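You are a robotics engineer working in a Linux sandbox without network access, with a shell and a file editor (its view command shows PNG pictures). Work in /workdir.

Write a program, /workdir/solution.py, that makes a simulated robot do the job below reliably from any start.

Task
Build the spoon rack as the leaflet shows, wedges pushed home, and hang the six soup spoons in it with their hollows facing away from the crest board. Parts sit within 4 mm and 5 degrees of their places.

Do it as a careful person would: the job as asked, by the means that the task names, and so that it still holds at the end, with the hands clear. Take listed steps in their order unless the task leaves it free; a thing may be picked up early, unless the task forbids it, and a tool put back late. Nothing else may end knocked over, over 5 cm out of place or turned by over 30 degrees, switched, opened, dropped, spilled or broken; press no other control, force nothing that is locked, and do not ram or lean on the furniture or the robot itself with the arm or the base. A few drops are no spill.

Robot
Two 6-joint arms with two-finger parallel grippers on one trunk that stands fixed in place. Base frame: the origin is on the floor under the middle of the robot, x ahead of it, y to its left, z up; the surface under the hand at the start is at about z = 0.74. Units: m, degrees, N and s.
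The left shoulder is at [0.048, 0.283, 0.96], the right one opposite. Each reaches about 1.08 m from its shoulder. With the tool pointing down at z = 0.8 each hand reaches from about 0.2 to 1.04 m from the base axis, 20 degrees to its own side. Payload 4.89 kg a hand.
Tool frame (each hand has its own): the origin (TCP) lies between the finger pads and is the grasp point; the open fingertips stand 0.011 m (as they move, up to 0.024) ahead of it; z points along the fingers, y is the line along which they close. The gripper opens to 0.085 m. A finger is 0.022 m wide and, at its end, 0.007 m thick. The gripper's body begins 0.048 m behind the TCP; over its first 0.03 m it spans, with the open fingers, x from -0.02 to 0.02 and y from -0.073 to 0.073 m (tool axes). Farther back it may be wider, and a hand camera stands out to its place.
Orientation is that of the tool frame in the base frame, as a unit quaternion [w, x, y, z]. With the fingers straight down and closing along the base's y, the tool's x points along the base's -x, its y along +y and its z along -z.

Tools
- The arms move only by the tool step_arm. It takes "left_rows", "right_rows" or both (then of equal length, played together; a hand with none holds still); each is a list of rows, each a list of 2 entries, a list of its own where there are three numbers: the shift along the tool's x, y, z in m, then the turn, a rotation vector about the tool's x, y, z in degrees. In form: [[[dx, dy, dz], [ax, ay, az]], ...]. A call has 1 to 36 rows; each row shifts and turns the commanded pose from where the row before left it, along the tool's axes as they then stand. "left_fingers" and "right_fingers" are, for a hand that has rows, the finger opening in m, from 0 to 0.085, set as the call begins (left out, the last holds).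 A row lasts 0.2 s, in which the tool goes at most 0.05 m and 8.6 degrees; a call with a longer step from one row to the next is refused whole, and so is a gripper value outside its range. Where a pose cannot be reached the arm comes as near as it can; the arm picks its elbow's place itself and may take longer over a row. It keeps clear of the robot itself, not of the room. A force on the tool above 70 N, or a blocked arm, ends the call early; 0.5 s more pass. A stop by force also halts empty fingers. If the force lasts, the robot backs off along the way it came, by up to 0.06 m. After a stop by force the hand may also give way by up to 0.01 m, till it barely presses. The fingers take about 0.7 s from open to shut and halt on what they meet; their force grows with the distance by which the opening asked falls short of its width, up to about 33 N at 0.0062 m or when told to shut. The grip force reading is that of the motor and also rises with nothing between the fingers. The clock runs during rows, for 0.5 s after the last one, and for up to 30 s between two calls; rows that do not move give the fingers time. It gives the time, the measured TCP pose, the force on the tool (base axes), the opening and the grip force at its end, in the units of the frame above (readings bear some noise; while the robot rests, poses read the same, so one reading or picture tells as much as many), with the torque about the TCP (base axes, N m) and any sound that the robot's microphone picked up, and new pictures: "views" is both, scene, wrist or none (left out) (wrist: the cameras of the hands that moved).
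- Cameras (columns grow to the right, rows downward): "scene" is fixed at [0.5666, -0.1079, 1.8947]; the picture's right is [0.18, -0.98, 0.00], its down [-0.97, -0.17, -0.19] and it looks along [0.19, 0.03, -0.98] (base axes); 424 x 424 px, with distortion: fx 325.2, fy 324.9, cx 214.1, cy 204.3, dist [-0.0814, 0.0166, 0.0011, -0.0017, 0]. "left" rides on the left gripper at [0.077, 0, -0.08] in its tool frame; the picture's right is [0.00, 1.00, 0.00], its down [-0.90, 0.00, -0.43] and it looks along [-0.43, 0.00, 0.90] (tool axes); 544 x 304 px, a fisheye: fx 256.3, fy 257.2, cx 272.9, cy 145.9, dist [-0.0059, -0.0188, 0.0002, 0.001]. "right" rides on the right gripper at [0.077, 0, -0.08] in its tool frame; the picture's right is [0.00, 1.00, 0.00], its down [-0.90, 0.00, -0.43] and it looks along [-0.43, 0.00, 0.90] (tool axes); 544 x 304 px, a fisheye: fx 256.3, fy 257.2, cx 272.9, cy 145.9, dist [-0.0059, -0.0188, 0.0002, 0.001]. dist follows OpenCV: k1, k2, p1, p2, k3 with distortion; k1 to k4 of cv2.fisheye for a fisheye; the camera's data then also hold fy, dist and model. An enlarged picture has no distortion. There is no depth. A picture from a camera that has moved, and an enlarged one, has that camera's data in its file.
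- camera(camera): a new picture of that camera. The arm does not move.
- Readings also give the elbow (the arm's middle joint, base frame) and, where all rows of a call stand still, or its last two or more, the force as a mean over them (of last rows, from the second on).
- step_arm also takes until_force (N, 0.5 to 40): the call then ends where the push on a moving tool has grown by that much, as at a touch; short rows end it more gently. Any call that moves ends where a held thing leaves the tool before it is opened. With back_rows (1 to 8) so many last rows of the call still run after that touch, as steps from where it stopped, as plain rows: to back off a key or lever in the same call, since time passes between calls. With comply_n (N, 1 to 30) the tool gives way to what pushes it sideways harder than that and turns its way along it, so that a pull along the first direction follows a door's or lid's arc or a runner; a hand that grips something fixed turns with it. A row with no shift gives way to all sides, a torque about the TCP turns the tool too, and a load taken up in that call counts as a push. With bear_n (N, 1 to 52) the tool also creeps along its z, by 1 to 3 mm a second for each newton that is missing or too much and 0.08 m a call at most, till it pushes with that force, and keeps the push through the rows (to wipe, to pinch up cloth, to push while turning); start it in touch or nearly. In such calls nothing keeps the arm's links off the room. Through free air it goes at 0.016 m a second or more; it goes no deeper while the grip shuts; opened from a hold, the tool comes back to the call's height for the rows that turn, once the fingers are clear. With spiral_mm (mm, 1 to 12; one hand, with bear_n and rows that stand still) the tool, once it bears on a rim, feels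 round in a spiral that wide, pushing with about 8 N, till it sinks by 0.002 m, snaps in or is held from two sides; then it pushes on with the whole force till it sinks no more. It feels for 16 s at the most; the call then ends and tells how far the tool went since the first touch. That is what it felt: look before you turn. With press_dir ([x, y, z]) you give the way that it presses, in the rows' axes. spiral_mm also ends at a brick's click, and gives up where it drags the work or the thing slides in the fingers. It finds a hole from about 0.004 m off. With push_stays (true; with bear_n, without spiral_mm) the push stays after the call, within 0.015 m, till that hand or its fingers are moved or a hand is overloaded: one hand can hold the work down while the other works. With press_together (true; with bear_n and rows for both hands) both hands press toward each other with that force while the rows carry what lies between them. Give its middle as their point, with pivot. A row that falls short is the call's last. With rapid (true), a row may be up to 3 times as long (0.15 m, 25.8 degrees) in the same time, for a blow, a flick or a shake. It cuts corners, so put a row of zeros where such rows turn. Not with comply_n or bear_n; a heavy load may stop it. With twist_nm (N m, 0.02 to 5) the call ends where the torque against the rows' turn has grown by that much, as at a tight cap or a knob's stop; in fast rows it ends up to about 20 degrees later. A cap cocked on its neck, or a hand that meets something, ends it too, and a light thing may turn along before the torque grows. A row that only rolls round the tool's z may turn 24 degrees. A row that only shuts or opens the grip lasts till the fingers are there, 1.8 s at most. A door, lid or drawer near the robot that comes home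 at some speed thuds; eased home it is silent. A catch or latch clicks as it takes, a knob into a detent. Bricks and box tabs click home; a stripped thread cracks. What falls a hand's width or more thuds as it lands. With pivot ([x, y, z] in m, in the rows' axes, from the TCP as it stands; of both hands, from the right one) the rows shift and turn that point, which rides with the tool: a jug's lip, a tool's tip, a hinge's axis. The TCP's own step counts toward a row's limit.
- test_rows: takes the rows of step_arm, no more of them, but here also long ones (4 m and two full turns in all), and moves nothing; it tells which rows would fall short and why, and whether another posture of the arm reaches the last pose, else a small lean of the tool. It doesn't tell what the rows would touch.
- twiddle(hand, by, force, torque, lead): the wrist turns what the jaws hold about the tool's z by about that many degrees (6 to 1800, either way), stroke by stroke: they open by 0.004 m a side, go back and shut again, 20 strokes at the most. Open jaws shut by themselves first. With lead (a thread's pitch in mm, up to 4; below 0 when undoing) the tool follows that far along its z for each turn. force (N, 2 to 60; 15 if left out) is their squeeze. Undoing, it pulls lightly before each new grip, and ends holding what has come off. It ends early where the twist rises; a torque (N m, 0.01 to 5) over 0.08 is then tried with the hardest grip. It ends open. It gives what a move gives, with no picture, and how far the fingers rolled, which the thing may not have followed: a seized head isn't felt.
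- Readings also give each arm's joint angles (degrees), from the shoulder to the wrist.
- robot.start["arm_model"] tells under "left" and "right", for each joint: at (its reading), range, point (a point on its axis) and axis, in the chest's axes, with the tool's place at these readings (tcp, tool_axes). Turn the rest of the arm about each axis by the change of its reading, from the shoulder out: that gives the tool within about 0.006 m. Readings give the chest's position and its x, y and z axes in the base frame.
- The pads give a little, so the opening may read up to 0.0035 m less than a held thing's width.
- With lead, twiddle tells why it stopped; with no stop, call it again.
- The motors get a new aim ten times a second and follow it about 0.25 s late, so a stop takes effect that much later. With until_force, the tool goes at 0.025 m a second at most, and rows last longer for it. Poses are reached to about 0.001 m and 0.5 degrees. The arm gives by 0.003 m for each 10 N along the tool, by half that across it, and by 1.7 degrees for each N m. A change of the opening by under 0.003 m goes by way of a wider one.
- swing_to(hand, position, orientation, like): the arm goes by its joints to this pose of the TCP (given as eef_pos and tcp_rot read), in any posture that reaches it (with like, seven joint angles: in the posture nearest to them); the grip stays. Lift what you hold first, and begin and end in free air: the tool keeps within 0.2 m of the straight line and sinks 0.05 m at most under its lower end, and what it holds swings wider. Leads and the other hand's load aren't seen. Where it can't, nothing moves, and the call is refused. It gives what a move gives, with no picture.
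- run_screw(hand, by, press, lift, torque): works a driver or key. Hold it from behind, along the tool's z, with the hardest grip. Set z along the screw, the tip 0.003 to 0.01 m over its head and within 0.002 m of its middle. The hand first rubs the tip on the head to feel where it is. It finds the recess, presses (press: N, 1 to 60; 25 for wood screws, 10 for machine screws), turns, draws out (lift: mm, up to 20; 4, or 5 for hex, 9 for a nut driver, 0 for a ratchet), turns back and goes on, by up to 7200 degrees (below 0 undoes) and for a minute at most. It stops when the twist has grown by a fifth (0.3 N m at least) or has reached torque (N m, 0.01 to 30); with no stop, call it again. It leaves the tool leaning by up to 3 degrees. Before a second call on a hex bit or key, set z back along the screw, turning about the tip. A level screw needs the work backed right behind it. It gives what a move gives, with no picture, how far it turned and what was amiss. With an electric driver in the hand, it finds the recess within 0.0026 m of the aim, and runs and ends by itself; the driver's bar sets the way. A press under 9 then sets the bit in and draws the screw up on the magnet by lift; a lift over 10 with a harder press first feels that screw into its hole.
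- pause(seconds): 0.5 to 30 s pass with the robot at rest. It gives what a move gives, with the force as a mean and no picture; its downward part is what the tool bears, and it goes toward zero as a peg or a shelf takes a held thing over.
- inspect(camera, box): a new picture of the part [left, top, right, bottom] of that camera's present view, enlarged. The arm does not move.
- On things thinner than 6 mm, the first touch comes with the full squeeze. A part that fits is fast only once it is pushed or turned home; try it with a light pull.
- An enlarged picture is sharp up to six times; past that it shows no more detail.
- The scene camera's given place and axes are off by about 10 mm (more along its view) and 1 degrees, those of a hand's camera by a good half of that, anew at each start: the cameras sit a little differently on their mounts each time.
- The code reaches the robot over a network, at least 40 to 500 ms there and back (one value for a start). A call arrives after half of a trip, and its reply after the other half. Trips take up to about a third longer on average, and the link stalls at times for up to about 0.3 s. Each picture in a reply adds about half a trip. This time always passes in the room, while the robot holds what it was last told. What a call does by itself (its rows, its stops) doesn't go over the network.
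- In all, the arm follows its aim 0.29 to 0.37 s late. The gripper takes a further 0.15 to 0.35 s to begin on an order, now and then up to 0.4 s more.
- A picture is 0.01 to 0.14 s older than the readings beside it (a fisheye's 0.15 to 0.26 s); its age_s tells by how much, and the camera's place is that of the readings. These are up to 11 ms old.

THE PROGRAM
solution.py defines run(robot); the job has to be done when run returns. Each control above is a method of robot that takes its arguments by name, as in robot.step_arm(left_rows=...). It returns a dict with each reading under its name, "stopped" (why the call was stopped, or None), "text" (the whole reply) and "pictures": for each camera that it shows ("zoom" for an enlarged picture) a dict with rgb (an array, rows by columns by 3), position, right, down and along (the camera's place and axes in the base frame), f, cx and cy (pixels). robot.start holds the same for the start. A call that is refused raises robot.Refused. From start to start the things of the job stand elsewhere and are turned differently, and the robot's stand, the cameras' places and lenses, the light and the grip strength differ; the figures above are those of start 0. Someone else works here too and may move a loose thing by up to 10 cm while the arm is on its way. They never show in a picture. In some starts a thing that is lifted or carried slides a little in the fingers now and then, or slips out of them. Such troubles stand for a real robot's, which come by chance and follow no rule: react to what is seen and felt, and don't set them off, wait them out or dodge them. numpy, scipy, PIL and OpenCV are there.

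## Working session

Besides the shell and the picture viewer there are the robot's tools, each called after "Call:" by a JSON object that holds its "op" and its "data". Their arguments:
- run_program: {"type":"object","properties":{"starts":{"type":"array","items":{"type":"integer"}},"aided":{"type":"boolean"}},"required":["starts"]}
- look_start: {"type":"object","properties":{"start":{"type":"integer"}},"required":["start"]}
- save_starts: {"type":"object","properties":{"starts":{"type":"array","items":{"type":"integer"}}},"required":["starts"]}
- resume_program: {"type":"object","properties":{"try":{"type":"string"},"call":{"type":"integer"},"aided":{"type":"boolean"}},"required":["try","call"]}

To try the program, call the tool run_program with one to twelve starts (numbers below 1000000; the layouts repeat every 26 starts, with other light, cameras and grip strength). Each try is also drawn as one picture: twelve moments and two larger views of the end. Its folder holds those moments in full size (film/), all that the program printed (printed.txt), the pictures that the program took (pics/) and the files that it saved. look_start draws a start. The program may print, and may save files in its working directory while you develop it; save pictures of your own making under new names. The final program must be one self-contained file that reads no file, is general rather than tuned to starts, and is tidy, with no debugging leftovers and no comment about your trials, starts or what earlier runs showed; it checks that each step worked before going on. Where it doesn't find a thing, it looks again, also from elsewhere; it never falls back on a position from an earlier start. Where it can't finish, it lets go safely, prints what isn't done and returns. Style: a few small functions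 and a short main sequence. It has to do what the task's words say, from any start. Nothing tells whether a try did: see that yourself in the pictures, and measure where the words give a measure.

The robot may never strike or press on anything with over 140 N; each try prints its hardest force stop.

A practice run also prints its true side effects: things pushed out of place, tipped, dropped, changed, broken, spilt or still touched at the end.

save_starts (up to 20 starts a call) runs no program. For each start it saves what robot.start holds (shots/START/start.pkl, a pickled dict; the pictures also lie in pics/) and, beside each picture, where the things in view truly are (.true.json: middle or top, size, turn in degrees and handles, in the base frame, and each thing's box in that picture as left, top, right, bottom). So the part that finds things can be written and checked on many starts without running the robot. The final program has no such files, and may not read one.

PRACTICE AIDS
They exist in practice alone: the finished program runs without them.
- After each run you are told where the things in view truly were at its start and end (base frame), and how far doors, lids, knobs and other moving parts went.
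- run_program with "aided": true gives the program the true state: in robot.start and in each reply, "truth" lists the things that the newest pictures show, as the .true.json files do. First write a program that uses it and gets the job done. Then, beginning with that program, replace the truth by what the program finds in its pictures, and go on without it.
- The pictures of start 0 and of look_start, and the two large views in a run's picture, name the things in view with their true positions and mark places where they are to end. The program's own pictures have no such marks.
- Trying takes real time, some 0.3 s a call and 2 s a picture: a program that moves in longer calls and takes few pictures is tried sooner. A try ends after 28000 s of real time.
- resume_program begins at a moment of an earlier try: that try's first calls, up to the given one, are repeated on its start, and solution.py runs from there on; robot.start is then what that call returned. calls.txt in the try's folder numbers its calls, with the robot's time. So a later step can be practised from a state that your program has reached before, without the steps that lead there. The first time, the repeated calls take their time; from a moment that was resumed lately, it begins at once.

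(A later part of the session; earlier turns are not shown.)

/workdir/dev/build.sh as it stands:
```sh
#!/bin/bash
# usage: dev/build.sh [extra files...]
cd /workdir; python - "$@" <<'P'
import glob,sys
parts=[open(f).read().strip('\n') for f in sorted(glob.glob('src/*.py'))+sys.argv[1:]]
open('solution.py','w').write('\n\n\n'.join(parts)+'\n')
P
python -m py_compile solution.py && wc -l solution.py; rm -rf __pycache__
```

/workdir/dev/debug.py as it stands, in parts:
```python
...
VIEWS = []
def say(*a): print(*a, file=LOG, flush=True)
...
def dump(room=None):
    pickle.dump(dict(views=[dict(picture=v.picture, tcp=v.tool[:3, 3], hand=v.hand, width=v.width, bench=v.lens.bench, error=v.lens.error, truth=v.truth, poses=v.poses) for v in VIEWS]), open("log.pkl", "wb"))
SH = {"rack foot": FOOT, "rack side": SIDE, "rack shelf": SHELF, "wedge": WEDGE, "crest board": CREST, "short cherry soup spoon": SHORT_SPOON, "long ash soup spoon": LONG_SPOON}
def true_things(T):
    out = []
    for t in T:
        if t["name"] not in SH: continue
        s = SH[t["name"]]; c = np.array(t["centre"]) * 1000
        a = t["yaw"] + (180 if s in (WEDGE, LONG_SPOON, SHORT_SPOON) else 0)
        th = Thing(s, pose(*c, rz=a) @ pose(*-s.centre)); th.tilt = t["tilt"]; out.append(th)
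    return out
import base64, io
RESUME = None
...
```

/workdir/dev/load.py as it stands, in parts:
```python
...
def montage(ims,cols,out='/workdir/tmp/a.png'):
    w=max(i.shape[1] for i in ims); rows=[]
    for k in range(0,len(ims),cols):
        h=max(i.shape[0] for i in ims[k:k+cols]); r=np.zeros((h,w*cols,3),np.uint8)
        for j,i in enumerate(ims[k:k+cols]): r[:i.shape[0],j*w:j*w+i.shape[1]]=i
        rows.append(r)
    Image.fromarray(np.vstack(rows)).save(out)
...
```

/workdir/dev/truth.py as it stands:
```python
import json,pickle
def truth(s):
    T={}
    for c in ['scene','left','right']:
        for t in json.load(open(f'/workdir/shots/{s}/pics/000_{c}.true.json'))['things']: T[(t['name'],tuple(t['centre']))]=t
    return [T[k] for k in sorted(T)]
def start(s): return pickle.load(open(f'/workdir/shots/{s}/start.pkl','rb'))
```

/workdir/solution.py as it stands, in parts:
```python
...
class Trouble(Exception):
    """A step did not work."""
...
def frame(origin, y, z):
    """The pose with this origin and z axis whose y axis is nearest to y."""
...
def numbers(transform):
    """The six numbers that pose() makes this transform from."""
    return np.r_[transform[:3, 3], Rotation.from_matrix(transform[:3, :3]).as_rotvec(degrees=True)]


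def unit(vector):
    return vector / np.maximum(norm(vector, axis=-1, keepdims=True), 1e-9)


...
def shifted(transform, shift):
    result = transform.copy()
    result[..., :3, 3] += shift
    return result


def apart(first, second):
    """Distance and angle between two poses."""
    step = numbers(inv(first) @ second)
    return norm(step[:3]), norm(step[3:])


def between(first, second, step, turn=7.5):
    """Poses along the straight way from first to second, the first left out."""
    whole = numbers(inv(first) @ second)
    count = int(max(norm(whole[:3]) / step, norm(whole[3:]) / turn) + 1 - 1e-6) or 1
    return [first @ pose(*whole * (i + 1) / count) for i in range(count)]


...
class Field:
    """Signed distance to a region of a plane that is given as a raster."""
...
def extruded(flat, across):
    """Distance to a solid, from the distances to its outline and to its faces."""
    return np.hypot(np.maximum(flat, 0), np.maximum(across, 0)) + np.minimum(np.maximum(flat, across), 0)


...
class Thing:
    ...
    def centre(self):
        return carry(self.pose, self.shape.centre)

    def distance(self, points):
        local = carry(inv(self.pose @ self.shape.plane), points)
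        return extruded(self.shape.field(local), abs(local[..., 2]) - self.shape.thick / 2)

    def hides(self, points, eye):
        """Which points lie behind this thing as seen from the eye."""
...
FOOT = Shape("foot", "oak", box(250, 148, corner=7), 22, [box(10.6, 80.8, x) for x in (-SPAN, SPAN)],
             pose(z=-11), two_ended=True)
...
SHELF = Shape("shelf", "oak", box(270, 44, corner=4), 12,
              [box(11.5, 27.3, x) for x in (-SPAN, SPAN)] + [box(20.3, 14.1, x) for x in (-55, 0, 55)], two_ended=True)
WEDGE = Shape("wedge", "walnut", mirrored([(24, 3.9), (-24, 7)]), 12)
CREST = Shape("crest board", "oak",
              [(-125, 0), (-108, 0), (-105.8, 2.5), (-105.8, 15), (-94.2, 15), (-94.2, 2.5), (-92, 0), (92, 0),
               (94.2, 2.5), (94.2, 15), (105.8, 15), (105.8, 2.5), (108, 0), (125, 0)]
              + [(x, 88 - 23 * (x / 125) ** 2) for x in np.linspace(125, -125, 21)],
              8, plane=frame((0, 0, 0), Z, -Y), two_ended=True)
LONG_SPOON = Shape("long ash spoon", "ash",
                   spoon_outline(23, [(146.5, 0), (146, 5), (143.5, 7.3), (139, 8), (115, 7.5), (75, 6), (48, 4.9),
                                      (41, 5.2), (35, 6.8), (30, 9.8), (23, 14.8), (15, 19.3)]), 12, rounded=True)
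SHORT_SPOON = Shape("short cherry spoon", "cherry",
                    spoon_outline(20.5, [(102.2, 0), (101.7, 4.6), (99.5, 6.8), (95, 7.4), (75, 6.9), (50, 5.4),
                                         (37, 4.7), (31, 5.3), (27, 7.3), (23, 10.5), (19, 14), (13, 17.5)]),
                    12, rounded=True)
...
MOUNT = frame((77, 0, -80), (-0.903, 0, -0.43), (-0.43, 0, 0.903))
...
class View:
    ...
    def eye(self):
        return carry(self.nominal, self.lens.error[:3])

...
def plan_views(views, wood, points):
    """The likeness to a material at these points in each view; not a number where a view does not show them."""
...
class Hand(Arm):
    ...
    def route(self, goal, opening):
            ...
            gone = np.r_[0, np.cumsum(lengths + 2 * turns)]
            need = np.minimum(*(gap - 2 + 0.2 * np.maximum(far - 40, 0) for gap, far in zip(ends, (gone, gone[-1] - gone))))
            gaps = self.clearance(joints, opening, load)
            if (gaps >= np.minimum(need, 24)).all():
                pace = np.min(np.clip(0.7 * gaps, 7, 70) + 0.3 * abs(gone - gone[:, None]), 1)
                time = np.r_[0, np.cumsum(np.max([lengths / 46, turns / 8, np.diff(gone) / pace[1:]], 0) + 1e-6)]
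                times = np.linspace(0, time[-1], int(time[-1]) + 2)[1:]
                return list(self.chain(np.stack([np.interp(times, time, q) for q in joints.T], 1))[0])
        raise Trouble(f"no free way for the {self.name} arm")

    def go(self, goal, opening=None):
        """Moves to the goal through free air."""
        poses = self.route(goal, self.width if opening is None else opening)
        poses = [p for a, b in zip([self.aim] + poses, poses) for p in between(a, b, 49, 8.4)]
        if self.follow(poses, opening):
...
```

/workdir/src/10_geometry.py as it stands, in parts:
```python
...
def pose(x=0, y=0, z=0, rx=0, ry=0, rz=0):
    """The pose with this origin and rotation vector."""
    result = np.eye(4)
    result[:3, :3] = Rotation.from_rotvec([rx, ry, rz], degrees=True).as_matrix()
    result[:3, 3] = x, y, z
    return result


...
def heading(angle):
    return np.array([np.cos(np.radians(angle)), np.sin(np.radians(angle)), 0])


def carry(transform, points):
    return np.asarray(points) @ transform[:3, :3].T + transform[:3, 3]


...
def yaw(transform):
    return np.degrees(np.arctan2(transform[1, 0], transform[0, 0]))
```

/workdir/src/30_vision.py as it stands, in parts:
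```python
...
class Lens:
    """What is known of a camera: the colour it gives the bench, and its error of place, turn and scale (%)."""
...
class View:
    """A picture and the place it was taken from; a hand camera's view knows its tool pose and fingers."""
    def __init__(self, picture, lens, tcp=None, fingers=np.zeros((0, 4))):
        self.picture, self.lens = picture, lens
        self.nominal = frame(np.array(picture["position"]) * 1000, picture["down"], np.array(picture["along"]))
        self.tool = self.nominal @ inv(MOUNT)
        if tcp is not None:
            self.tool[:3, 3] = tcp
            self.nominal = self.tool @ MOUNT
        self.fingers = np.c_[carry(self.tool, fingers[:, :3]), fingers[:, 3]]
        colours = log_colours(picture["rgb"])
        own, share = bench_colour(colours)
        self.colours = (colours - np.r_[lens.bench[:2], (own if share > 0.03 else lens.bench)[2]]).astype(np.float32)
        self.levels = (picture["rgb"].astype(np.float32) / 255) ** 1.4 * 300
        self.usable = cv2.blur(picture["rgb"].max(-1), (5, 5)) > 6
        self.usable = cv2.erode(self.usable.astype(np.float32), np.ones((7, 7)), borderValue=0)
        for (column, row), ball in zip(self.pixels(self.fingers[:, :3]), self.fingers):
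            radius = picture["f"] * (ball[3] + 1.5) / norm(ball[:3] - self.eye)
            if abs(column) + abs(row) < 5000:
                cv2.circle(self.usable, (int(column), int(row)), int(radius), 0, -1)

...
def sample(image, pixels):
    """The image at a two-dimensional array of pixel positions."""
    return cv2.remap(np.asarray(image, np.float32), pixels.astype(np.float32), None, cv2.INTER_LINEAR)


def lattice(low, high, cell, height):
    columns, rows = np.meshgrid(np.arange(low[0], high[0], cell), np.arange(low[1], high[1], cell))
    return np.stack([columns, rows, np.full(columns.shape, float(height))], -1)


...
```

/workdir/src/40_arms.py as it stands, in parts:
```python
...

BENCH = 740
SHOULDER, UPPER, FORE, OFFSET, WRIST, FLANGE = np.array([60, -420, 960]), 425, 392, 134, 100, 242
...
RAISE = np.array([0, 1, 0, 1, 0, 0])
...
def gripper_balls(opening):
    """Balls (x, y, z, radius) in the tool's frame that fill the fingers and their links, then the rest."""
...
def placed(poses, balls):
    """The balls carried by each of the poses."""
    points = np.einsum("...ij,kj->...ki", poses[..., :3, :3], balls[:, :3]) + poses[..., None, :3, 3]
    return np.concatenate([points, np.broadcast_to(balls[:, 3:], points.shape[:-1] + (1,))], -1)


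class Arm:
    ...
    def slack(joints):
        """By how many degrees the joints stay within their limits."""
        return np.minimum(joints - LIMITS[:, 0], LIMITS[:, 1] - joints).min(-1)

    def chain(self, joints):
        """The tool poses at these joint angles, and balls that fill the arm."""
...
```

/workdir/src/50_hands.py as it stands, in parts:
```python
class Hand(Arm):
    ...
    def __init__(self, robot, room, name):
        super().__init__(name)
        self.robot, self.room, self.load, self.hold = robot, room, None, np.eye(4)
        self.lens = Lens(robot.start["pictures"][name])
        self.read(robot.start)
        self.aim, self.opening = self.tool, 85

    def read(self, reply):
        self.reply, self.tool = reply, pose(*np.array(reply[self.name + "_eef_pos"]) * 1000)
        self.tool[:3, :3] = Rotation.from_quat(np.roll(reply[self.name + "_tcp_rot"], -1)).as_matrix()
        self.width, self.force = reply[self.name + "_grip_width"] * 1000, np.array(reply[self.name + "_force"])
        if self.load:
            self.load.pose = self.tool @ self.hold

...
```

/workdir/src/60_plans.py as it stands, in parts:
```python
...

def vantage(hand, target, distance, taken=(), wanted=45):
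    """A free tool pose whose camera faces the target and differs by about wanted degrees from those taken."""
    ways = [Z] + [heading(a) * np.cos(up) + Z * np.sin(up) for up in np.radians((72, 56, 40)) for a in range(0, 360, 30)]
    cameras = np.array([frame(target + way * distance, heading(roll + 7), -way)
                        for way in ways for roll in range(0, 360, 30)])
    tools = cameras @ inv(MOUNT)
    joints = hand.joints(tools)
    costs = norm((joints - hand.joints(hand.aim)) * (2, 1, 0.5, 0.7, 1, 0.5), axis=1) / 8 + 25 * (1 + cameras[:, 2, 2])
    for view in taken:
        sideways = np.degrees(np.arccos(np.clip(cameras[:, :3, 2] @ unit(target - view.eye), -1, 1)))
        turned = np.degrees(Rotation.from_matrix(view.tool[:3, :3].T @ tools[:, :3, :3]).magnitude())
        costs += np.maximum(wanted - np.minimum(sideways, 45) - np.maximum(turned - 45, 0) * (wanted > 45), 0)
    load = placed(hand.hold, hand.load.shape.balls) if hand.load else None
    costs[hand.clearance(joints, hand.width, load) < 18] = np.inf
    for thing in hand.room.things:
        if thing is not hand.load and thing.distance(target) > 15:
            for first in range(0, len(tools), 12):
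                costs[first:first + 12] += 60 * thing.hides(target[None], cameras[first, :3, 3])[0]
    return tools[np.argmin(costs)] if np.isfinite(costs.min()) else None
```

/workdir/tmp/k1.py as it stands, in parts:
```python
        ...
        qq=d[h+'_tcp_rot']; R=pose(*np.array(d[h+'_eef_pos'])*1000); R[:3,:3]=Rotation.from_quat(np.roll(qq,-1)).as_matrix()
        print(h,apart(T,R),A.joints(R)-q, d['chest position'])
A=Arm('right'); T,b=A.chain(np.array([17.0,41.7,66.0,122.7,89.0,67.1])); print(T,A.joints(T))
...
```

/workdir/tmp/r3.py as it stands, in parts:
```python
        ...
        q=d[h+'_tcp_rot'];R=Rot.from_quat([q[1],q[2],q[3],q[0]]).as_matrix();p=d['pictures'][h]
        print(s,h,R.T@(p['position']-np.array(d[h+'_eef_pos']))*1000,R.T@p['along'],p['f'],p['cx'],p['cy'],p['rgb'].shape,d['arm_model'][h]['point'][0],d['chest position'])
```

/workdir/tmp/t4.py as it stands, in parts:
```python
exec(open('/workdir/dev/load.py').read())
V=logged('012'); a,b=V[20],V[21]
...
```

View /workdir/tmp/a.png

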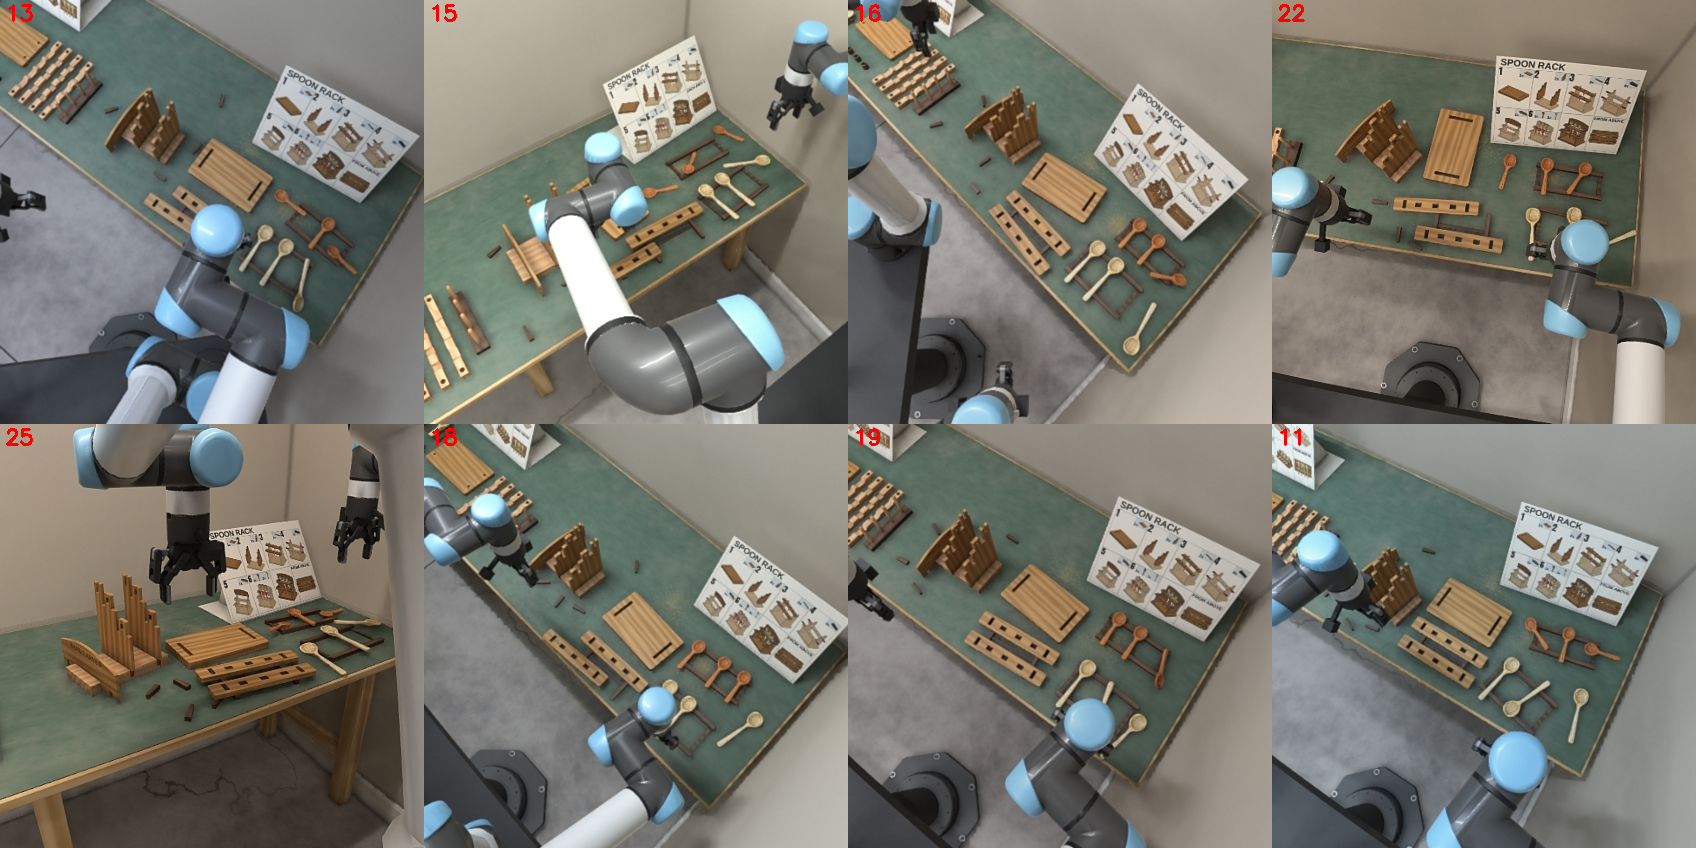

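```bash
cd /workdir && cat > tmp/b1.py <<'P'
exec(open('/workdir/dev/load.py').read())
def find_bench(views):
    points = lattice((-200, -1500), (1900, 1700), 6, BENCH)
    layers = []
    for view in views:
        pixels = view.pixels(points)
        red, blue, light = np.moveaxis(sample(view.colours, pixels), -1, 0)
        layers.append((sample(view.usable, pixels) > 0.9) & (abs(red) < 0.08) & (abs(blue) < 0.09) & (abs(light) < 0.7))
    green = ndimage.binary_opening(np.any(layers, 0), np.ones((3, 3)))
    labels = ndimage.label(ndimage.binary_dilation(green, iterations=5))[0] * green
    spots = points[labels == np.argmax(np.bincount(labels[green]))]
    hull = spots[spatial.ConvexHull(spots[:, :2]).vertices]
    angle = min(np.arange(-90, 90, 0.5), key=lambda a: np.ptp(hull @ heading(a)))
    turn = pose(rz=angle)
    local = carry(inv(turn), hull)
    return turn @ pose(*local.min(0)), np.ptp(local, axis=0), green
ims=[]
for s in range(26):
    st=start(s); views=[]
    for n in ('scene','left','right'):
        p=st['pictures'][n]; views.append(View(p,Lens(p)))
    b,size,green=find_bench(views)
    print(s,b[:2,3],yaw(b).round(1),size[:2], np.array(st['pictures']['scene']['position']), st['left_eef_pos'], st['right_eef_pos'], st['left_tcp_rot'], st['chest position'])
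    im=np.dstack([green*255]*3).astype(np.uint8)
    q=carry(b,[(0,0,0),(size[0],0,0),(size[0],size[1],0),(0,size[1],0)])
    cv2.polylines(im,[((q[:,:2]-(-200,-1500))/6).astype(np.int32)],True,(255,0,0),1)
    im=cv2.resize(im,None,fx=.6,fy=.6,interpolation=cv2.INTER_AREA); cv2.putText(im,str(s),(5,20),0,.7,(255,0,0),2); ims.append(im)
montage(ims,9)
print(start(0)['arm_model']['right'])
P
python tmp/b1.py
```

```text
0 [ 634. -570.] 0.0 [ 666. 2142.] [ 0.57 -0.11  1.89] [0.5516, 0.2406, 1.0698] [0.6133, -0.2699, 1.0454] [0.0, 0.0, 1.0, 0.0] [-0.0001, -0.0001, 0.96]
1 [778.  48.] 45.0 [ 683.07 1446.74] [0.44 0.3  1.86] [0.3504, 0.8921, 1.0602] [0.5562, 0.0685, 1.0283] [0.0, 0.0, 1.0, 0.0] [0.0002, 0.0001, 0.9601]
2 [ 634. -672.] 0.0 [ 708. 2046.] [ 0.44 -0.21  2.21] [0.5554, 0.0763, 1.0707] [0.5071, -0.3155, 1.0202] [0.0, 0.0, 1.0, 0.0] [0.0001, -0.0001, 0.96]
3 [ 574. -582.] 0.0 [ 672. 1944.] [ 0.59 -0.36  1.82] [0.5368, 0.162, 1.0468] [0.5281, -0.2882, 1.0693] [0.0, 0.0, 1.0, 0.0] [0.0001, 0.0001, 0.9601]
4 [ 592. -570.] 0.0 [ 690. 1704.] [ 0.54 -0.12  1.93] [0.5501, 0.1073, 0.9973] [0.584, -0.356, 1.0097] [0.0, 0.0, 1.0, 0.0] [0.0001, -0.0, 0.9599]
5 [ 580. -558.] 0.0 [ 678. 1662.] [0.57 0.24 1.87] [0.6489, 0.1719, 1.0207] [0.6023, -0.3304, 1.0098] [0.0, 0.001, 1.0, 0.0] [0.0, -0.0, 0.96]
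6 [ 634. -588.] 0.0 [ 672. 1770.] [ 0.59 -0.11  1.9 ] [0.7035, 0.2563, 0.9903] [0.5497, -0.2744, 1.0212] [0.0, 0.0, 1.0, 0.0] [0.0001, -0.0, 0.9602]
7 [ 616. -558.] 0.0 [ 654. 1980.] [ 0.44 -0.06  2.23] [0.543, 0.139, 1.0688] [0.5524, -0.3103, 0.9972] [0.0, 0.0, 1.0, 0.0] [-0.0001, 0.0, 0.96]
8 [ 580. -576.] 0.0 [ 684. 1728.] [ 0.53 -0.31  1.87] [0.5436, 0.137, 0.9985] [0.5137, -0.3412, 1.0256] [0.0, 0.0, 1.0, 0.0] [0.0, 0.0001, 0.9601]
9 [ 584.25 -611.88] -0.5 [ 676.87 1906.06] [0.55 0.18 1.88] [0.5369, 0.1615, 1.0257] [0.5733, -0.3645, 0.9928] [0.0, 0.0, 1.0, 0.0] [0.0001, -0.0002, 0.96]
10 [ 568. -576.] 0.0 [ 696. 1992.] [ 0.53 -0.05  1.93] [0.5475, 0.1205, 1.0877] [0.6727, -0.425, 1.0158] [0.0, 0.0, 1.0, 0.0] [0.0001, 0.0001, 0.9599]
11 [ 561.82 -573.27] -1.0 [ 672.74 1708.45] [ 0.46 -0.31  1.83] [0.6202, 0.1121, 1.0399] [0.4909, -0.3503, 1.079] [0.0, 0.0, 1.0, 0.0] [-0.0001, -0.0001, 0.9602]
12 [ 586. -570.] 0.0 [ 678. 1920.] [0.58 0.16 1.88] [0.5179, 0.2141, 1.0159] [0.5429, -0.3169, 1.0289] [0.0, 0.0, 1.0, 0.0] [-0.0002, -0.0001, 0.96]
13 [  78.83 -767.96] -44.0 [ 685.57 1727.43] [ 0.32 -0.47  1.87] [0.56, -0.0277, 1.0603] [0.3947, -0.4816, 1.087] [0.0, 0.0, 1.0, 0.0] [-0.0, -0.0, 0.96]
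14 [ 592. -612.] 0.0 [ 690. 1746.] [ 0.45 -0.    1.87] [0.5772, 0.1404, 0.9965] [0.6499, -0.464, 1.0411] [0.0, 0.0, 1.0, 0.0] [0.0002, -0.0, 0.96]
15 [ 594.23 -580.06] 0.5 [ 689.16 1668.51] [0.07 0.48 1.98] [0.6698, 0.1548, 1.0046] [0.6451, -0.4211, 1.0718] [0.0, 0.0, 1.0, 0.0] [-0.0001, -0.0002, 0.9601]
16 [819.54  -9.55] 44.5 [ 701.51 1607.27] [0.58 0.13 1.85] [0.207, 0.9208, 1.0895] [0.474, 0.0115, 1.0108] [0.0, 0.0, 1.0, 0.0] [-0.0001, 0.0002, 0.96]
17 [ 555.67 -563.05] -1.5 [ 708.67 2012.39] [ 0.53 -0.29  1.91] [0.5457, 0.1272, 1.0866] [0.5323, -0.3109, 1.0223] [0.0, 0.0, 1.0, 0.0] [-0.0001, -0.0001, 0.96]
18 [ 580. -624.] 0.0 [ 690. 1998.] [ 0.44 -0.49  2.16] [0.6333, 0.1712, 1.086] [0.6023, -0.3695, 0.9867] [0.0, 0.0, 1.0, 0.0] [0.0, 0.0, 0.9602]
19 [ 578.44 -563.88] -0.5 [ 686.17 2057.26] [ 0.51 -0.35  1.84] [0.5355, 0.166, 1.0885] [0.5864, -0.3628, 0.9893] [0.0, 0.0, 1.0, 0.0] [0.0, -0.0, 0.9599]
20 [ 626.84 -620.43] -0.5 [ 672.24 1969.08] [ 0.49 -0.28  1.84] [0.5525, 0.0933, 1.0602] [0.5315, -0.3521, 1.0066] [0.0, 0.0, 1.0, 0.0] [0.0002, 0.0, 0.9599]
21 [ 572.81 -575.94] -0.5 [ 679.6  1960.53] [ 0.5  -0.09  1.88] [0.535, 0.1675, 1.06] [0.4912, -0.2695, 1.0765] [0.0, 0.0, 1.0, 0.0] [0.0, -0.0001, 0.9601]
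22 [ 576.98 -633.67] -0.5 [ 670.28 1801.35] [ 0.5  -0.17  1.9 ] [0.6211, 0.1869, 0.9981] [0.6081, -0.3315, 1.0046] [0.0, 0.0, 1.0, 0.0] [0.0001, -0.0, 0.9602]
23 [ 640. -636.] 0.0 [ 696. 1884.] [0.6  0.16 1.91] [0.6177, 0.1732, 1.0162] [0.6635, -0.4006, 1.0144] [0.0, 0.0, 1.0, 0.0] [-0.0002, 0.0001, 0.9602]
24 [ 580. -576.] 0.0 [ 666. 1926.] [ 0.56 -0.32  1.85] [0.5331, 0.1723, 1.048] [0.6014, -0.3879, 1.0186] [0.0, 0.0, 1.0, 0.0] [-0.0001, -0.0, 0.96]
25 [ 586. -630.] 0.0 [ 768. 1752.] [0.01 0.51 1.28] [0.6529, 0.1786, 1.0029] [0.7054, -0.3293, 1.0012] [0.0, 0.0, 1.0, 0.0] [-0.0001, -0.0001, 0.9601]
{'at': [1.7, 10.34, 0.0, 93.05, 103.4, 90.0, 1.72], 'range': [[-170.0, 170.0], [-95.0, 112.0], [0.0, 0.0], [2.0, 164.0], [-66.0, 273.0], [-170.0, 170.0], [-175.0, 175.0]], 'point': [[0.06, -0.42, 0.0], [0.0559, -0.2821, 0.0], [0.0559, -0.2821, 0.0], [0.1361, -0.4107, 0.4181], [0.5173, -0.3994, 0.3273], [0.5135, -0.2725, 0.3273], [0.6134, -0.2695, 0.2273]], 'axis': [[0.0, 0.0, 1.0], [-0.0297, 0.9996, 0.0], [0.0, 0.0, 0.0], [-0.0297, 0.9996, 0.0], [0.0297, -0.9996, 0.0], [-0.9996, -0.0297, 0.0], [0.0, -0.0001, -1.0]], 'slides': [False, False, False, False, False, False, False], 'tcp': [0.6135, -0.2695, 0.0852], 'tool_axes': [[-1.0, 0.0004, 0.0], [0.0004, 1.0, -0.0001], [0.0, -0.0001, -1.0]]}
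```

View /workdir/tmp/a.png

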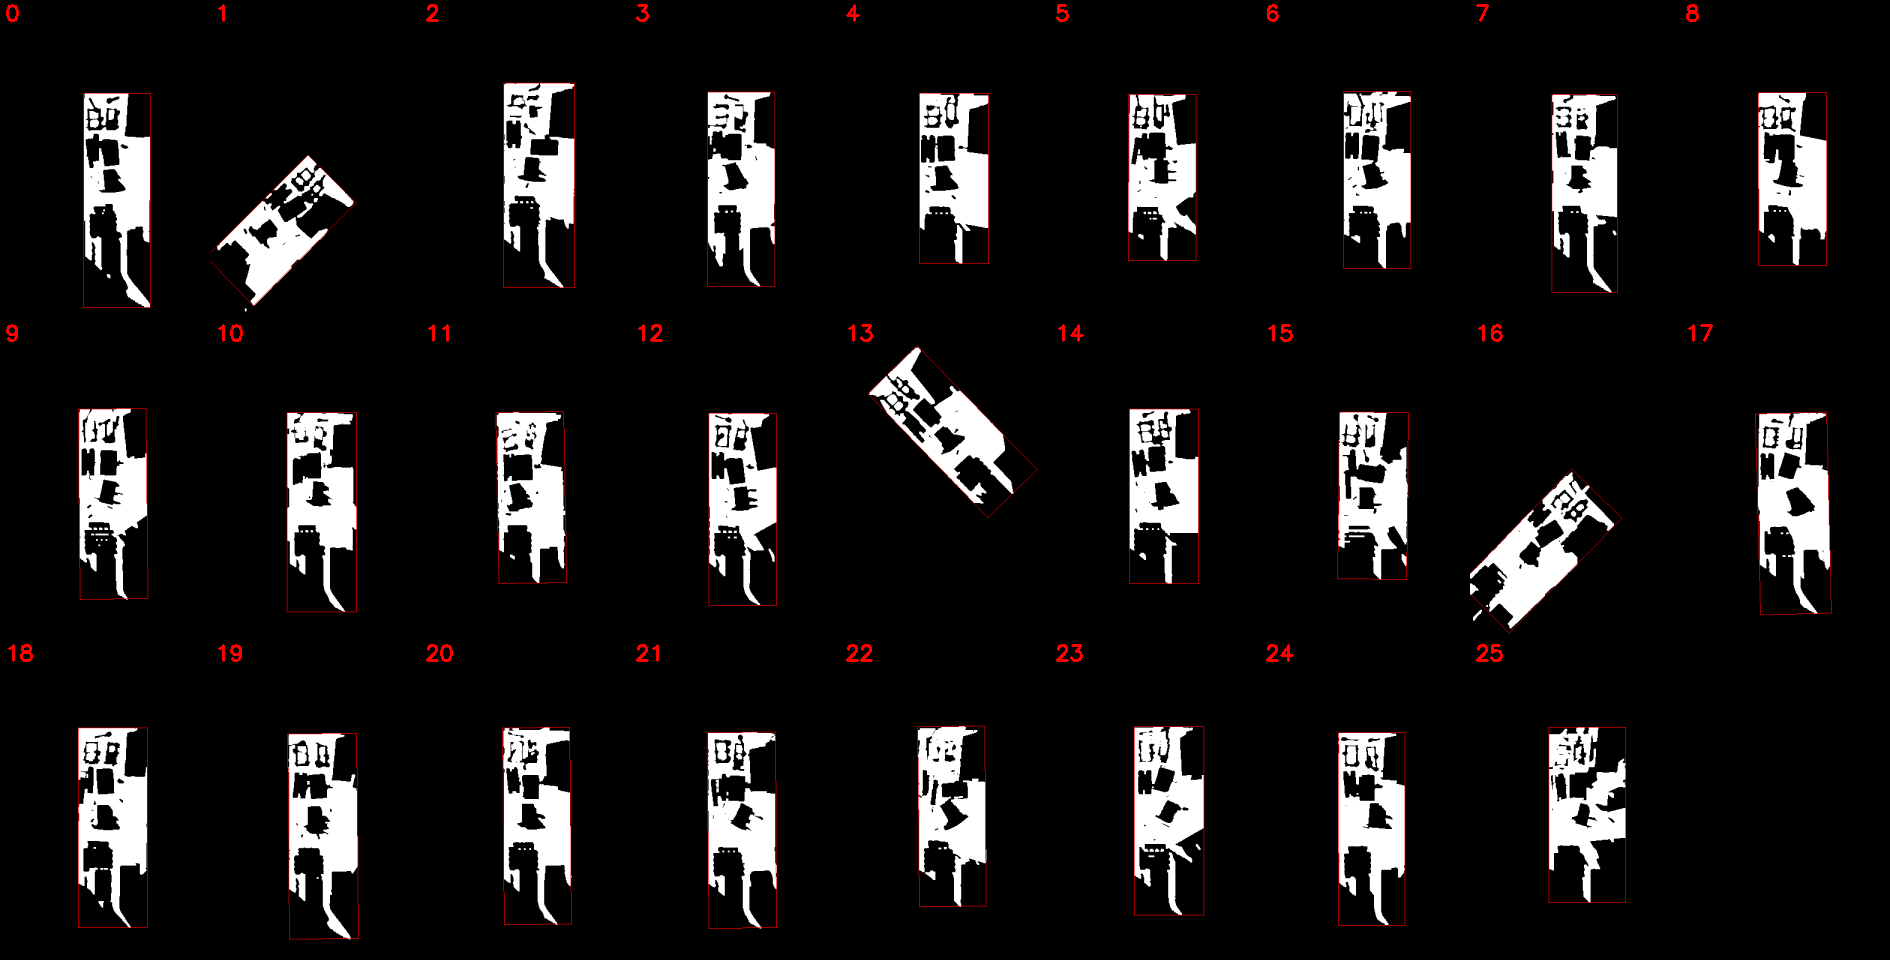

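```bash
cd /workdir && cat > src/50_hands.py <<'P'
class Hand(Arm):
    """An arm with its gripper and camera. aim is the pose last commanded, tool the one last read."""

    def __init__(self, robot, room, name):
        super().__init__(name)
        self.robot, self.room, self.load, self.hold = robot, room, None, np.eye(4)
        self.lens = Lens(robot.start["pictures"][name])
        self.read(robot.start)
        self.aim = self.rest = self.tool

    def read(self, reply):
        self.reply, self.tool = reply, pose(*np.array(reply[self.name + "_eef_pos"]) * 1000)
        self.tool[:3, :3] = Rotation.from_quat(np.roll(reply[self.name + "_tcp_rot"], -1)).as_matrix()
        self.width, self.force = reply[self.name + "_grip_width"] * 1000, np.array(reply[self.name + "_force"])
        if self.load:
            self.load.pose = self.tool @ self.hold

    def balls(self, joints, opening, load=None):
        """Balls that fill the arm, the gripper and a load (given as balls in the tool's frame)."""
        tools, links = self.chain(joints)
        own = gripper_balls(opening)
        return np.concatenate([links, placed(tools, own if load is None else np.r_[own, load])], -2)

    def clearance(self, joints, opening, load=None, skip=()):
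        """The least gap to the room for each posture; negative, too, where the arm cannot take the posture."""
        gaps = np.minimum(self.slack(joints), 0) * 10 - 100
        able = gaps == -100
        gaps[able] = self.room.clearance(self.balls(joints[able], opening, load), self, [self.load, *skip])
        return gaps

    def load_balls(self):
        return placed(self.hold, self.load.shape.balls) if self.load else None

    def follow(self, poses, opening=None, **options):
        """Commands these poses one after the other; tells whether the arm stopped on the way."""
        if opening is not None:
            options[self.name + "_fingers"] = float(np.clip(opening, 0, 85)) / 1000
        for first in range(0, len(poses), 36):
            path = np.array([self.aim, *poses[first:first + 36]])
            steps = [numbers(step) for step in inv(path[:-1]) @ path[1:]]
            rows = [[(step[:3] / 1000).tolist(), step[3:].tolist()] for step in steps]
            self.read(self.robot.step_arm(**{self.name + "_rows": rows}, **options))
            self.aim = path[-1]
            if self.reply["stopped"]:
                passed = [path[0]] + [p for a, b in zip(path, path[1:]) for p in between(a, b, 0.5, 0.5)]
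                self.aim = min(passed, key=lambda p: np.dot(apart(p, self.tool), (1, 3)))
            if self.load and (self.width < 3 or "left the" in (self.reply["stopped"] or "")):
                lost, self.load = self.load, None
                raise Trouble(f"the {lost.shape.name} slipped out of the {self.name} hand")
            if self.reply["stopped"]:
                return True
        return False

    def shift(self, vector, step=15, **options):
        """A straight move from the commanded pose; tells whether it was stopped."""
        return self.follow(between(self.aim, shifted(self.aim, vector), step), **options)

    def settle(self, goal, within=0.8):
        """Moves straight to a near goal, and corrects the aim till the tool reads as being there."""
        for share in (1, 0.7, 0.6, 0.6, 0.6, 0.6):
            error = numbers(inv(self.tool) @ goal)
            if norm(error[:3]) < within and norm(error[3:]) < within / 2:
                return
            if self.follow(between(self.aim, self.aim @ pose(*error * share), 10, 4)):
                raise Trouble(f"the {self.name} hand met something: {self.reply['stopped']}")

    def grip(self, opening):
        self.follow([self.aim], opening)

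    def ways(self, goal):
        """Lists of postures that lead from the present one to the goal, the short ones first."""
        start, end = self.joints(self.aim), self.joints(goal)
        leave, arrive = ([q] + [q - a * RAISE for a in (5, 12, 22)] + list(self.joints(np.array(
            [tool @ pose(z=-50), shifted(tool, 50 * Z)]))) for q, tool in ((start, self.aim), (end, goal)))
        ways = [[start, a, b, end] for a in leave for b in arrive]
        ways += [[start, a, a - 14 * RAISE, b - 14 * RAISE, b, end] for a in leave[3:] for b in arrive[3:]]
        ways.sort(key=lambda way: norm(np.diff(way, axis=0), axis=1).sum())
        random = np.random.default_rng(0)
        for a, b in random.integers(len(leave), size=(120, 2)):
            via = (start + end) / 2 - 18 * RAISE + random.normal(size=6) * (12, 12, 20, 30, 25, 40)
            ways.append([start, leave[a], via, arrive[b], end])
        return ways

    def route(self, goal, opening):
        """Tool poses along a free way to the goal, closer together where the way is narrow."""
        load = self.load_balls()
        first, last = self.clearance(self.joints(np.array([self.aim, goal])), opening, load)
        for way in self.ways(goal) if last > 5 else []:
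            joints = np.concatenate([np.linspace(a, b, int(max(abs(b - a) / (1, 1, 1, 2, 2, 4))) + 2)
                                     for a, b in zip(way, way[1:])])
            tools = self.chain(joints)[0]
            moves = inv(tools[:-1]) @ tools[1:]
            lengths = norm(moves[:, :3, 3], axis=1)
            turns = np.degrees(Rotation.from_matrix(moves[:, :3, :3]).magnitude())
            gone = np.r_[0, np.cumsum(lengths + 2 * turns)]
            need = np.min([gap - 2 + 0.2 * np.maximum(far - 40, 0)
                           for gap, far in ((first, gone), (last, gone[-1] - gone), (26, 0 * gone))], 0)
            if (self.clearance(joints[::6], opening, load) < need[::6]).any():
                continue
            gaps = self.clearance(joints, opening, load)
            if (gaps >= need).all():
                pace = np.min(np.clip(0.7 * gaps, 7, 70) + 0.3 * abs(gone - gone[:, None]), 1)
                time = np.r_[0, np.cumsum(np.max([lengths / 46, turns / 8, np.diff(gone) / pace[1:]], 0) + 1e-6)]
                times = np.linspace(0, time[-1], int(time[-1]) + 2)[1:]
                return list(self.chain(np.stack([np.interp(times, time, q) for q in joints.T], 1))[0])
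        raise Trouble(f"no free way for the {self.name} arm")

    def go(self, goal, opening=None):
        """Moves to the goal through free air, with the other arm out of the way."""
        poses = self.route(goal, self.width if opening is None else max(opening, self.width))
        for other in self.room.hands:
            if other is not self and not other.resting():
                other.go(other.rest)
        poses = [p for a, b in zip([self.aim] + poses, poses) for p in between(a, b, 49, 8.4)]
        if self.follow(poses, opening):
            raise Trouble(f"the {self.name} arm was stopped: {self.reply['stopped']}")
        self.aim = self.aim @ pose(*numbers(inv(self.aim) @ self.tool) / 2)

    def resting(self):
        return max(apart(self.aim, self.rest)) < 8

    def withdraw(self):
        """Chooses a place to wait at that is well clear of the wall, and goes there."""
        postures = np.array([(pan, -12, 105, 95, 90, 0.0) for pan in (0, 15, 30, 45, 60)])
        rest = self.chain(postures[np.argmax(np.minimum(self.clearance(postures, 85), 50))])[0]
        self.go(rest)
        self.rest = rest

    def look(self):
        """A picture from the hand's camera at rest."""
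        self.follow([self.aim], views="wrist")
        return self.view(self.reply["pictures"][self.name])

    def view(self, picture):
        view = View(picture, self.lens, self.tool[:3, 3], gripper_balls(self.width)[:-4])
        self.tool = view.tool
        if self.load:
            self.load.pose = self.tool @ self.hold
        return view


class Room:
    """The bench, whose frame lies at its front right corner with x to the back, and all that stands on it."""

    def __init__(self, robot):
        self.things, self.layers = [], []
        self.hands = [Hand(robot, self, name) for name in ("left", "right")]
        self.bench = pose(z=BENCH)

    def clearance(self, balls, hand=None, skip=()):
        """For each set of balls the least gap to the bench, the wall at its right, the things and the other arm."""
        points, radii = balls[..., :3].reshape(-1, 3), balls[..., 3].ravel()
        local = carry(inv(self.bench), points)
        gaps = np.minimum(local[:, 2], local[:, 1] + WALL)
        for field, height in self.layers:
            near = local[:, 2] - radii < height + 60
            gaps[near] = np.minimum(gaps[near], extruded(field(local[near]), local[near, 2] - height))
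        low = np.flatnonzero(local[:, 2] - radii < 330)
        for thing in self.things:
            if thing not in skip:
                near = low[spatial.distance.cdist(points[low], [thing.centre])[:, 0] - radii[low] < thing.shape.radius + 60]
                gaps[near] = np.minimum(gaps[near], thing.distance(points[near]))
        for other in self.hands:
            if hand and other is not hand:
                idle = other.balls(other.joints(other.rest), 85)
                idle = idle[idle[:, 3] > 20]
                gaps = np.minimum(gaps, (spatial.distance.cdist(points, idle[:, :3]) - idle[:, 3]).min(1) - 15)
        return (gaps - radii).reshape(balls.shape[:-1]).min(-1)
P
sed -i 's/^BENCH = 740$/BENCH, WALL = 740, 30/' src/40_arms.py
python - <<'P'
import re
s=open('/workdir/src/60_plans.py').read()
i=s.index('def vantage(')
s=s[:i]+'''def vantages(hand, target, distance, taken, wanted):
    """Free tool poses, with costs, whose camera faces the target and differs by wanted degrees from those taken."""
    ways = [Z] + [heading(a) * np.cos(up) + Z * np.sin(up) for up in np.radians((72, 56, 40)) for a in range(0, 360, 30)]
    cameras = np.array([frame(target + way * distance, heading(roll + 7), -way)
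                        for way in ways for roll in range(0, 360, 30)])
    tools = cameras @ inv(MOUNT)
    joints = hand.joints(tools)
    costs = norm((joints - hand.joints(hand.aim)) * (2, 1, 0.5, 0.7, 1, 0.5), axis=1) / 8 + 25 * (1 + cameras[:, 2, 2])
    for view in taken:
        sideways = np.degrees(np.arccos(np.clip(cameras[:, :3, 2] @ unit(target - view.eye), -1, 1)))
        turned = np.degrees(Rotation.from_matrix(view.tool[:3, :3].T @ tools[:, :3, :3]).magnitude())
        costs += np.maximum(wanted - np.minimum(sideways, 45) - np.maximum(turned - 45, 0) * (wanted > 45), 0)
    for thing in hand.room.things:
        if thing is not hand.load and thing.distance(target) > 15:
            costs += 60 * np.repeat(thing.hides(target[None].repeat(len(ways), 0), cameras[::12, :3, 3]), 12)
    free = hand.clearance(joints, hand.width, hand.load_balls()) > 18
    return [(cost, hand, tool) for cost, tool in zip(costs[free], tools[free])]


def look_at(hands, target, distance, taken=(), wanted=45):
    """A view of the target from about this distance, with the handiest of the hands."""
    for farther in (1, 1.4, 1.9):
        options = [option for hand in hands for option in vantages(hand, target, distance * farther, taken, wanted)]
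        for _, hand, tool in sorted(options, key=lambda option: option[0])[:3]:
            if hand.can_go(tool):
                hand.go(tool)
                return hand.look()
    raise Trouble("no place to look from")
'''
open('/workdir/src/60_plans.py','w').write(s)
s=open('/workdir/src/50_hands.py').read()
s=s.replace('''        raise Trouble(f"no free way for the {self.name} arm")

    def go(self, goal, opening=None):
        """Moves to the goal through free air, with the other arm out of the way."""
        poses = self.route(goal, self.width if opening is None else max(opening, self.width))
''','''        return None

    def go(self, goal, opening=None, poses=None):
        """Moves to the goal through free air, with the other arm out of the way."""
        poses = poses or self.route(goal, max(opening or 0, self.width))
        if not poses:
            raise Trouble(f"no free way for the {self.name} arm")
''')
open('/workdir/src/50_hands.py','w').write(s)
s=open('/workdir/src/60_plans.py').read()
s=s.replace('''            if hand.can_go(tool):
                hand.go(tool)
''','''            poses = hand.route(tool, hand.width)
            if poses:
                hand.go(tool, poses=poses)
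''')
open('/workdir/src/60_plans.py','w').write(s)
P
cat > src/70_survey.py <<'P'
# ---------------------------------------------------------------- finding things

def bench_map(room, views, cell=3):
    """Which cells of the bench, in its own frame, show the bare top in some view."""
    points = carry(room.bench, lattice((0, 0), (700, 1500), cell, 0))
    return np.nan_to_num(plan_views(views, "bench", points)).max(0) > 0.5


def find_bench(views):
    """The bench's frame, from the green area in the views."""
    points = lattice((-200, -1500), (1900, 1700), 6, BENCH)
    green = np.zeros(points.shape[:2], bool)
    for view in views:
        pixels = view.pixels(points)
        green |= (sample(view.usable, pixels) > 0.9) & (abs(sample(view.colours, pixels)) < (0.08, 0.09, 0.7)).all(-1)
    green = ndimage.binary_opening(green, np.ones((3, 3)))
    if green.sum() < 3000:
        raise Trouble("the bench is not in view")
    labels = ndimage.label(ndimage.binary_dilation(green, iterations=5))[0] * green
    spots = points[labels == np.argmax(np.bincount(labels[green]))]
    hull = spots[spatial.ConvexHull(spots[:, :2]).vertices]
    turn = pose(rz=min(np.arange(-90, 90, 0.5), key=lambda angle: np.ptp(hull @ heading(angle))))
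    return turn @ pose(*carry(inv(turn), hull).min(0))


def blanket(height):
    """A layer that covers the whole bench."""
    return Field(np.pad(np.ones((70, 150), bool).T, 1), (-10, -10), 10), height


def overview(room):
    """Views of the bench from high above."""
    spots = zip(itertools.cycle((150, 400)), range(150, 1051, 150))
    return [look_at(room.hands, carry(room.bench, (x, y, 0)), 430) for x, y in spots]
P
cat > dev/s1.py <<'P'
def run(robot):
    room = Room(robot)
    try:
        pictures = robot.start["pictures"]
        first = [View(pictures["scene"], Lens(pictures["scene"]))] + [h.view(pictures[h.name]) for h in room.hands]
        room.bench = find_bench(first); room.layers = [blanket(265)]
        say("bench", room.bench[:3, 3], yaw(room.bench))
        for hand in room.hands: hand.withdraw()
        views = overview(room)
        T = {}
        for v in [robot.start] + [dict(truth=v.truth) for v in views]:
            for t in v["truth"]: T[(t["name"], tuple(t["centre"]))] = t
        room.things = true_things(T.values())
        back = np.zeros((150, 70), bool); back[:74, 37:] = True
        far = np.zeros((150, 70), bool); u = carry(inv(room.bench), [t.centre for t in room.things if t.shape is CREST][0])[1]; far[int(u / 10) + 13:] = True
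        room.layers = [blanket(40), (Field(back, (0, 0), 10), 265), (Field(far, (0, 0), 10), 130)]
        foot = [t for t in room.things if t.shape is FOOT][0]
        for hand in room.hands:
            if len(vantages(hand, foot.centre, 250, [], 45)) < 10: continue
            own = []
            for _ in range(5): own.append(look_at([hand], foot.centre, 250, own, 75))
            say("calibrate", hand.name, [v.index for v in own], calibrate(hand.lens, own, foot), hand.lens.error, foot.centre, yaw(foot.pose))
        hands = [h for h in room.hands if h.lens.error.any()]
        for thing in sorted([t for t in room.things if t.shape in (WEDGE, LONG_SPOON, SHORT_SPOON, SHELF)], key=lambda t: -t.centre[1]):
            if thing.shape is WEDGE and thing.centre[1] % 2 < 1: continue
            own = []
            try:
                for _ in range(2): own.append(look_at(hands, thing.centre, 150 + thing.shape.radius, own))
            except Trouble as e: say("TROUBLE", e)
            say("close", thing.shape.name, thing.centre, [v.index for v in own])
        say("done")
    finally:
        dump(room)
P
python - <<'P'
s=open('/workdir/dev/debug.py').read()
s=s.replace('open("log.pkl", "wb"))','open("log.pkl", "wb"))').replace('pickle.dump(dict(views=','pickle.dump(dict(bench=room.bench if room else None, views=')
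i=s.index('import base64, io')
s=s[:i]
open('/workdir/dev/debug.py','w').write(s)
P
cat > dev/fake.py <<'P'
# kinematic fake robot for offline tests of the planning: no physics, pictures are those of the start
class Fake:
    class Refused(Exception): pass
    def __init__(self, s):
        self.start = start(s); self.start["truth"] = truth(s); self.state = dict(self.start); self.rows = 0; self.calls = 0
    def step_arm(self, **kw):
        self.calls += 1
        for n in ("left", "right"):
            if n + "_rows" in kw:
                T = pose(*np.array(self.state[n + "_eef_pos"]) * 1000); T[:3, :3] = Rotation.from_quat(np.roll(self.state[n + "_tcp_rot"], -1)).as_matrix()
                assert len(kw[n + "_rows"]) <= 36
                for d, a in kw[n + "_rows"]:
                    assert norm(d) <= .05 and norm(a) <= 8.6, (d, a)
                    T = T @ pose(*np.array(d) * 1000, *a); self.rows += 1
                self.state[n + "_eef_pos"] = (T[:3, 3] / 1000).tolist(); self.state[n + "_tcp_rot"] = np.roll(Rotation.from_matrix(T[:3, :3]).as_quat(), 1).tolist()
                if n + "_fingers" in kw: self.state[n + "_grip_width"] = kw[n + "_fingers"]
                c = T @ MOUNT; p = dict(self.start["pictures"][n]); p.update(position=(c[:3, 3] / 1000).tolist(), right=c[:3, 0], down=c[:3, 1], along=c[:3, 2])
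                self.state["pictures"] = {n: p}
        self.state["time_s"] = self.rows * .2 + self.calls * .8; self.state["stopped"] = None
        return dict(self.state)
P
cat > tmp/f1.py <<'P'
import os,sys,time; os.chdir('/workdir/tmp'); sys.path.insert(0,'/workdir/dev')
exec(open('/workdir/solution.py').read())
from truth import *
exec(open('/workdir/dev/fake.py').read())
calibrate=lambda lens,*a: lens.error.__iadd__(1e-3)[0]
for s in map(int,sys.argv[1:]):
    r=Fake(s); t=time.time(); VIEWS.clear()
    try: run(r)
    except Trouble as e: print(s,'TROUBLE',e)
    print(s,'sim',round(r.state['time_s']),'cpu',round(time.time()-t),'views',''.join(v.hand[0] for v in VIEWS))
P
dev/build.sh dev/debug.py dev/s1.py && python tmp/f1.py 0 1 13 16 2; grep -c TROUBLE tmp/log.txt
```

```text
921 solution.py
0 sim 160 cpu 10 views lrrrrrrlllllllrrrrrrllrrrrrrrrrrrrr
1 sim 206 cpu 18 views lrllllllllllllrrrrrllllllllllllllllllll
13 sim 137 cpu 8 views lrrrrrrrrrrrrrrrrrrrrrrrrrrrrrrrrr
16 sim 150 cpu 10 views lrllllllllllllllllllllllllllllllll
2 sim 192 cpu 12 views lrrrrrrlllllllrrrrrllllrrrrrrrrrrrrrrrr
0
```

```bash
cd /workdir && df -h . | tail -1; du -sh runs
```

```text
/dev/vda        252G  1.7G   80G   3% /
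251M	runs
```

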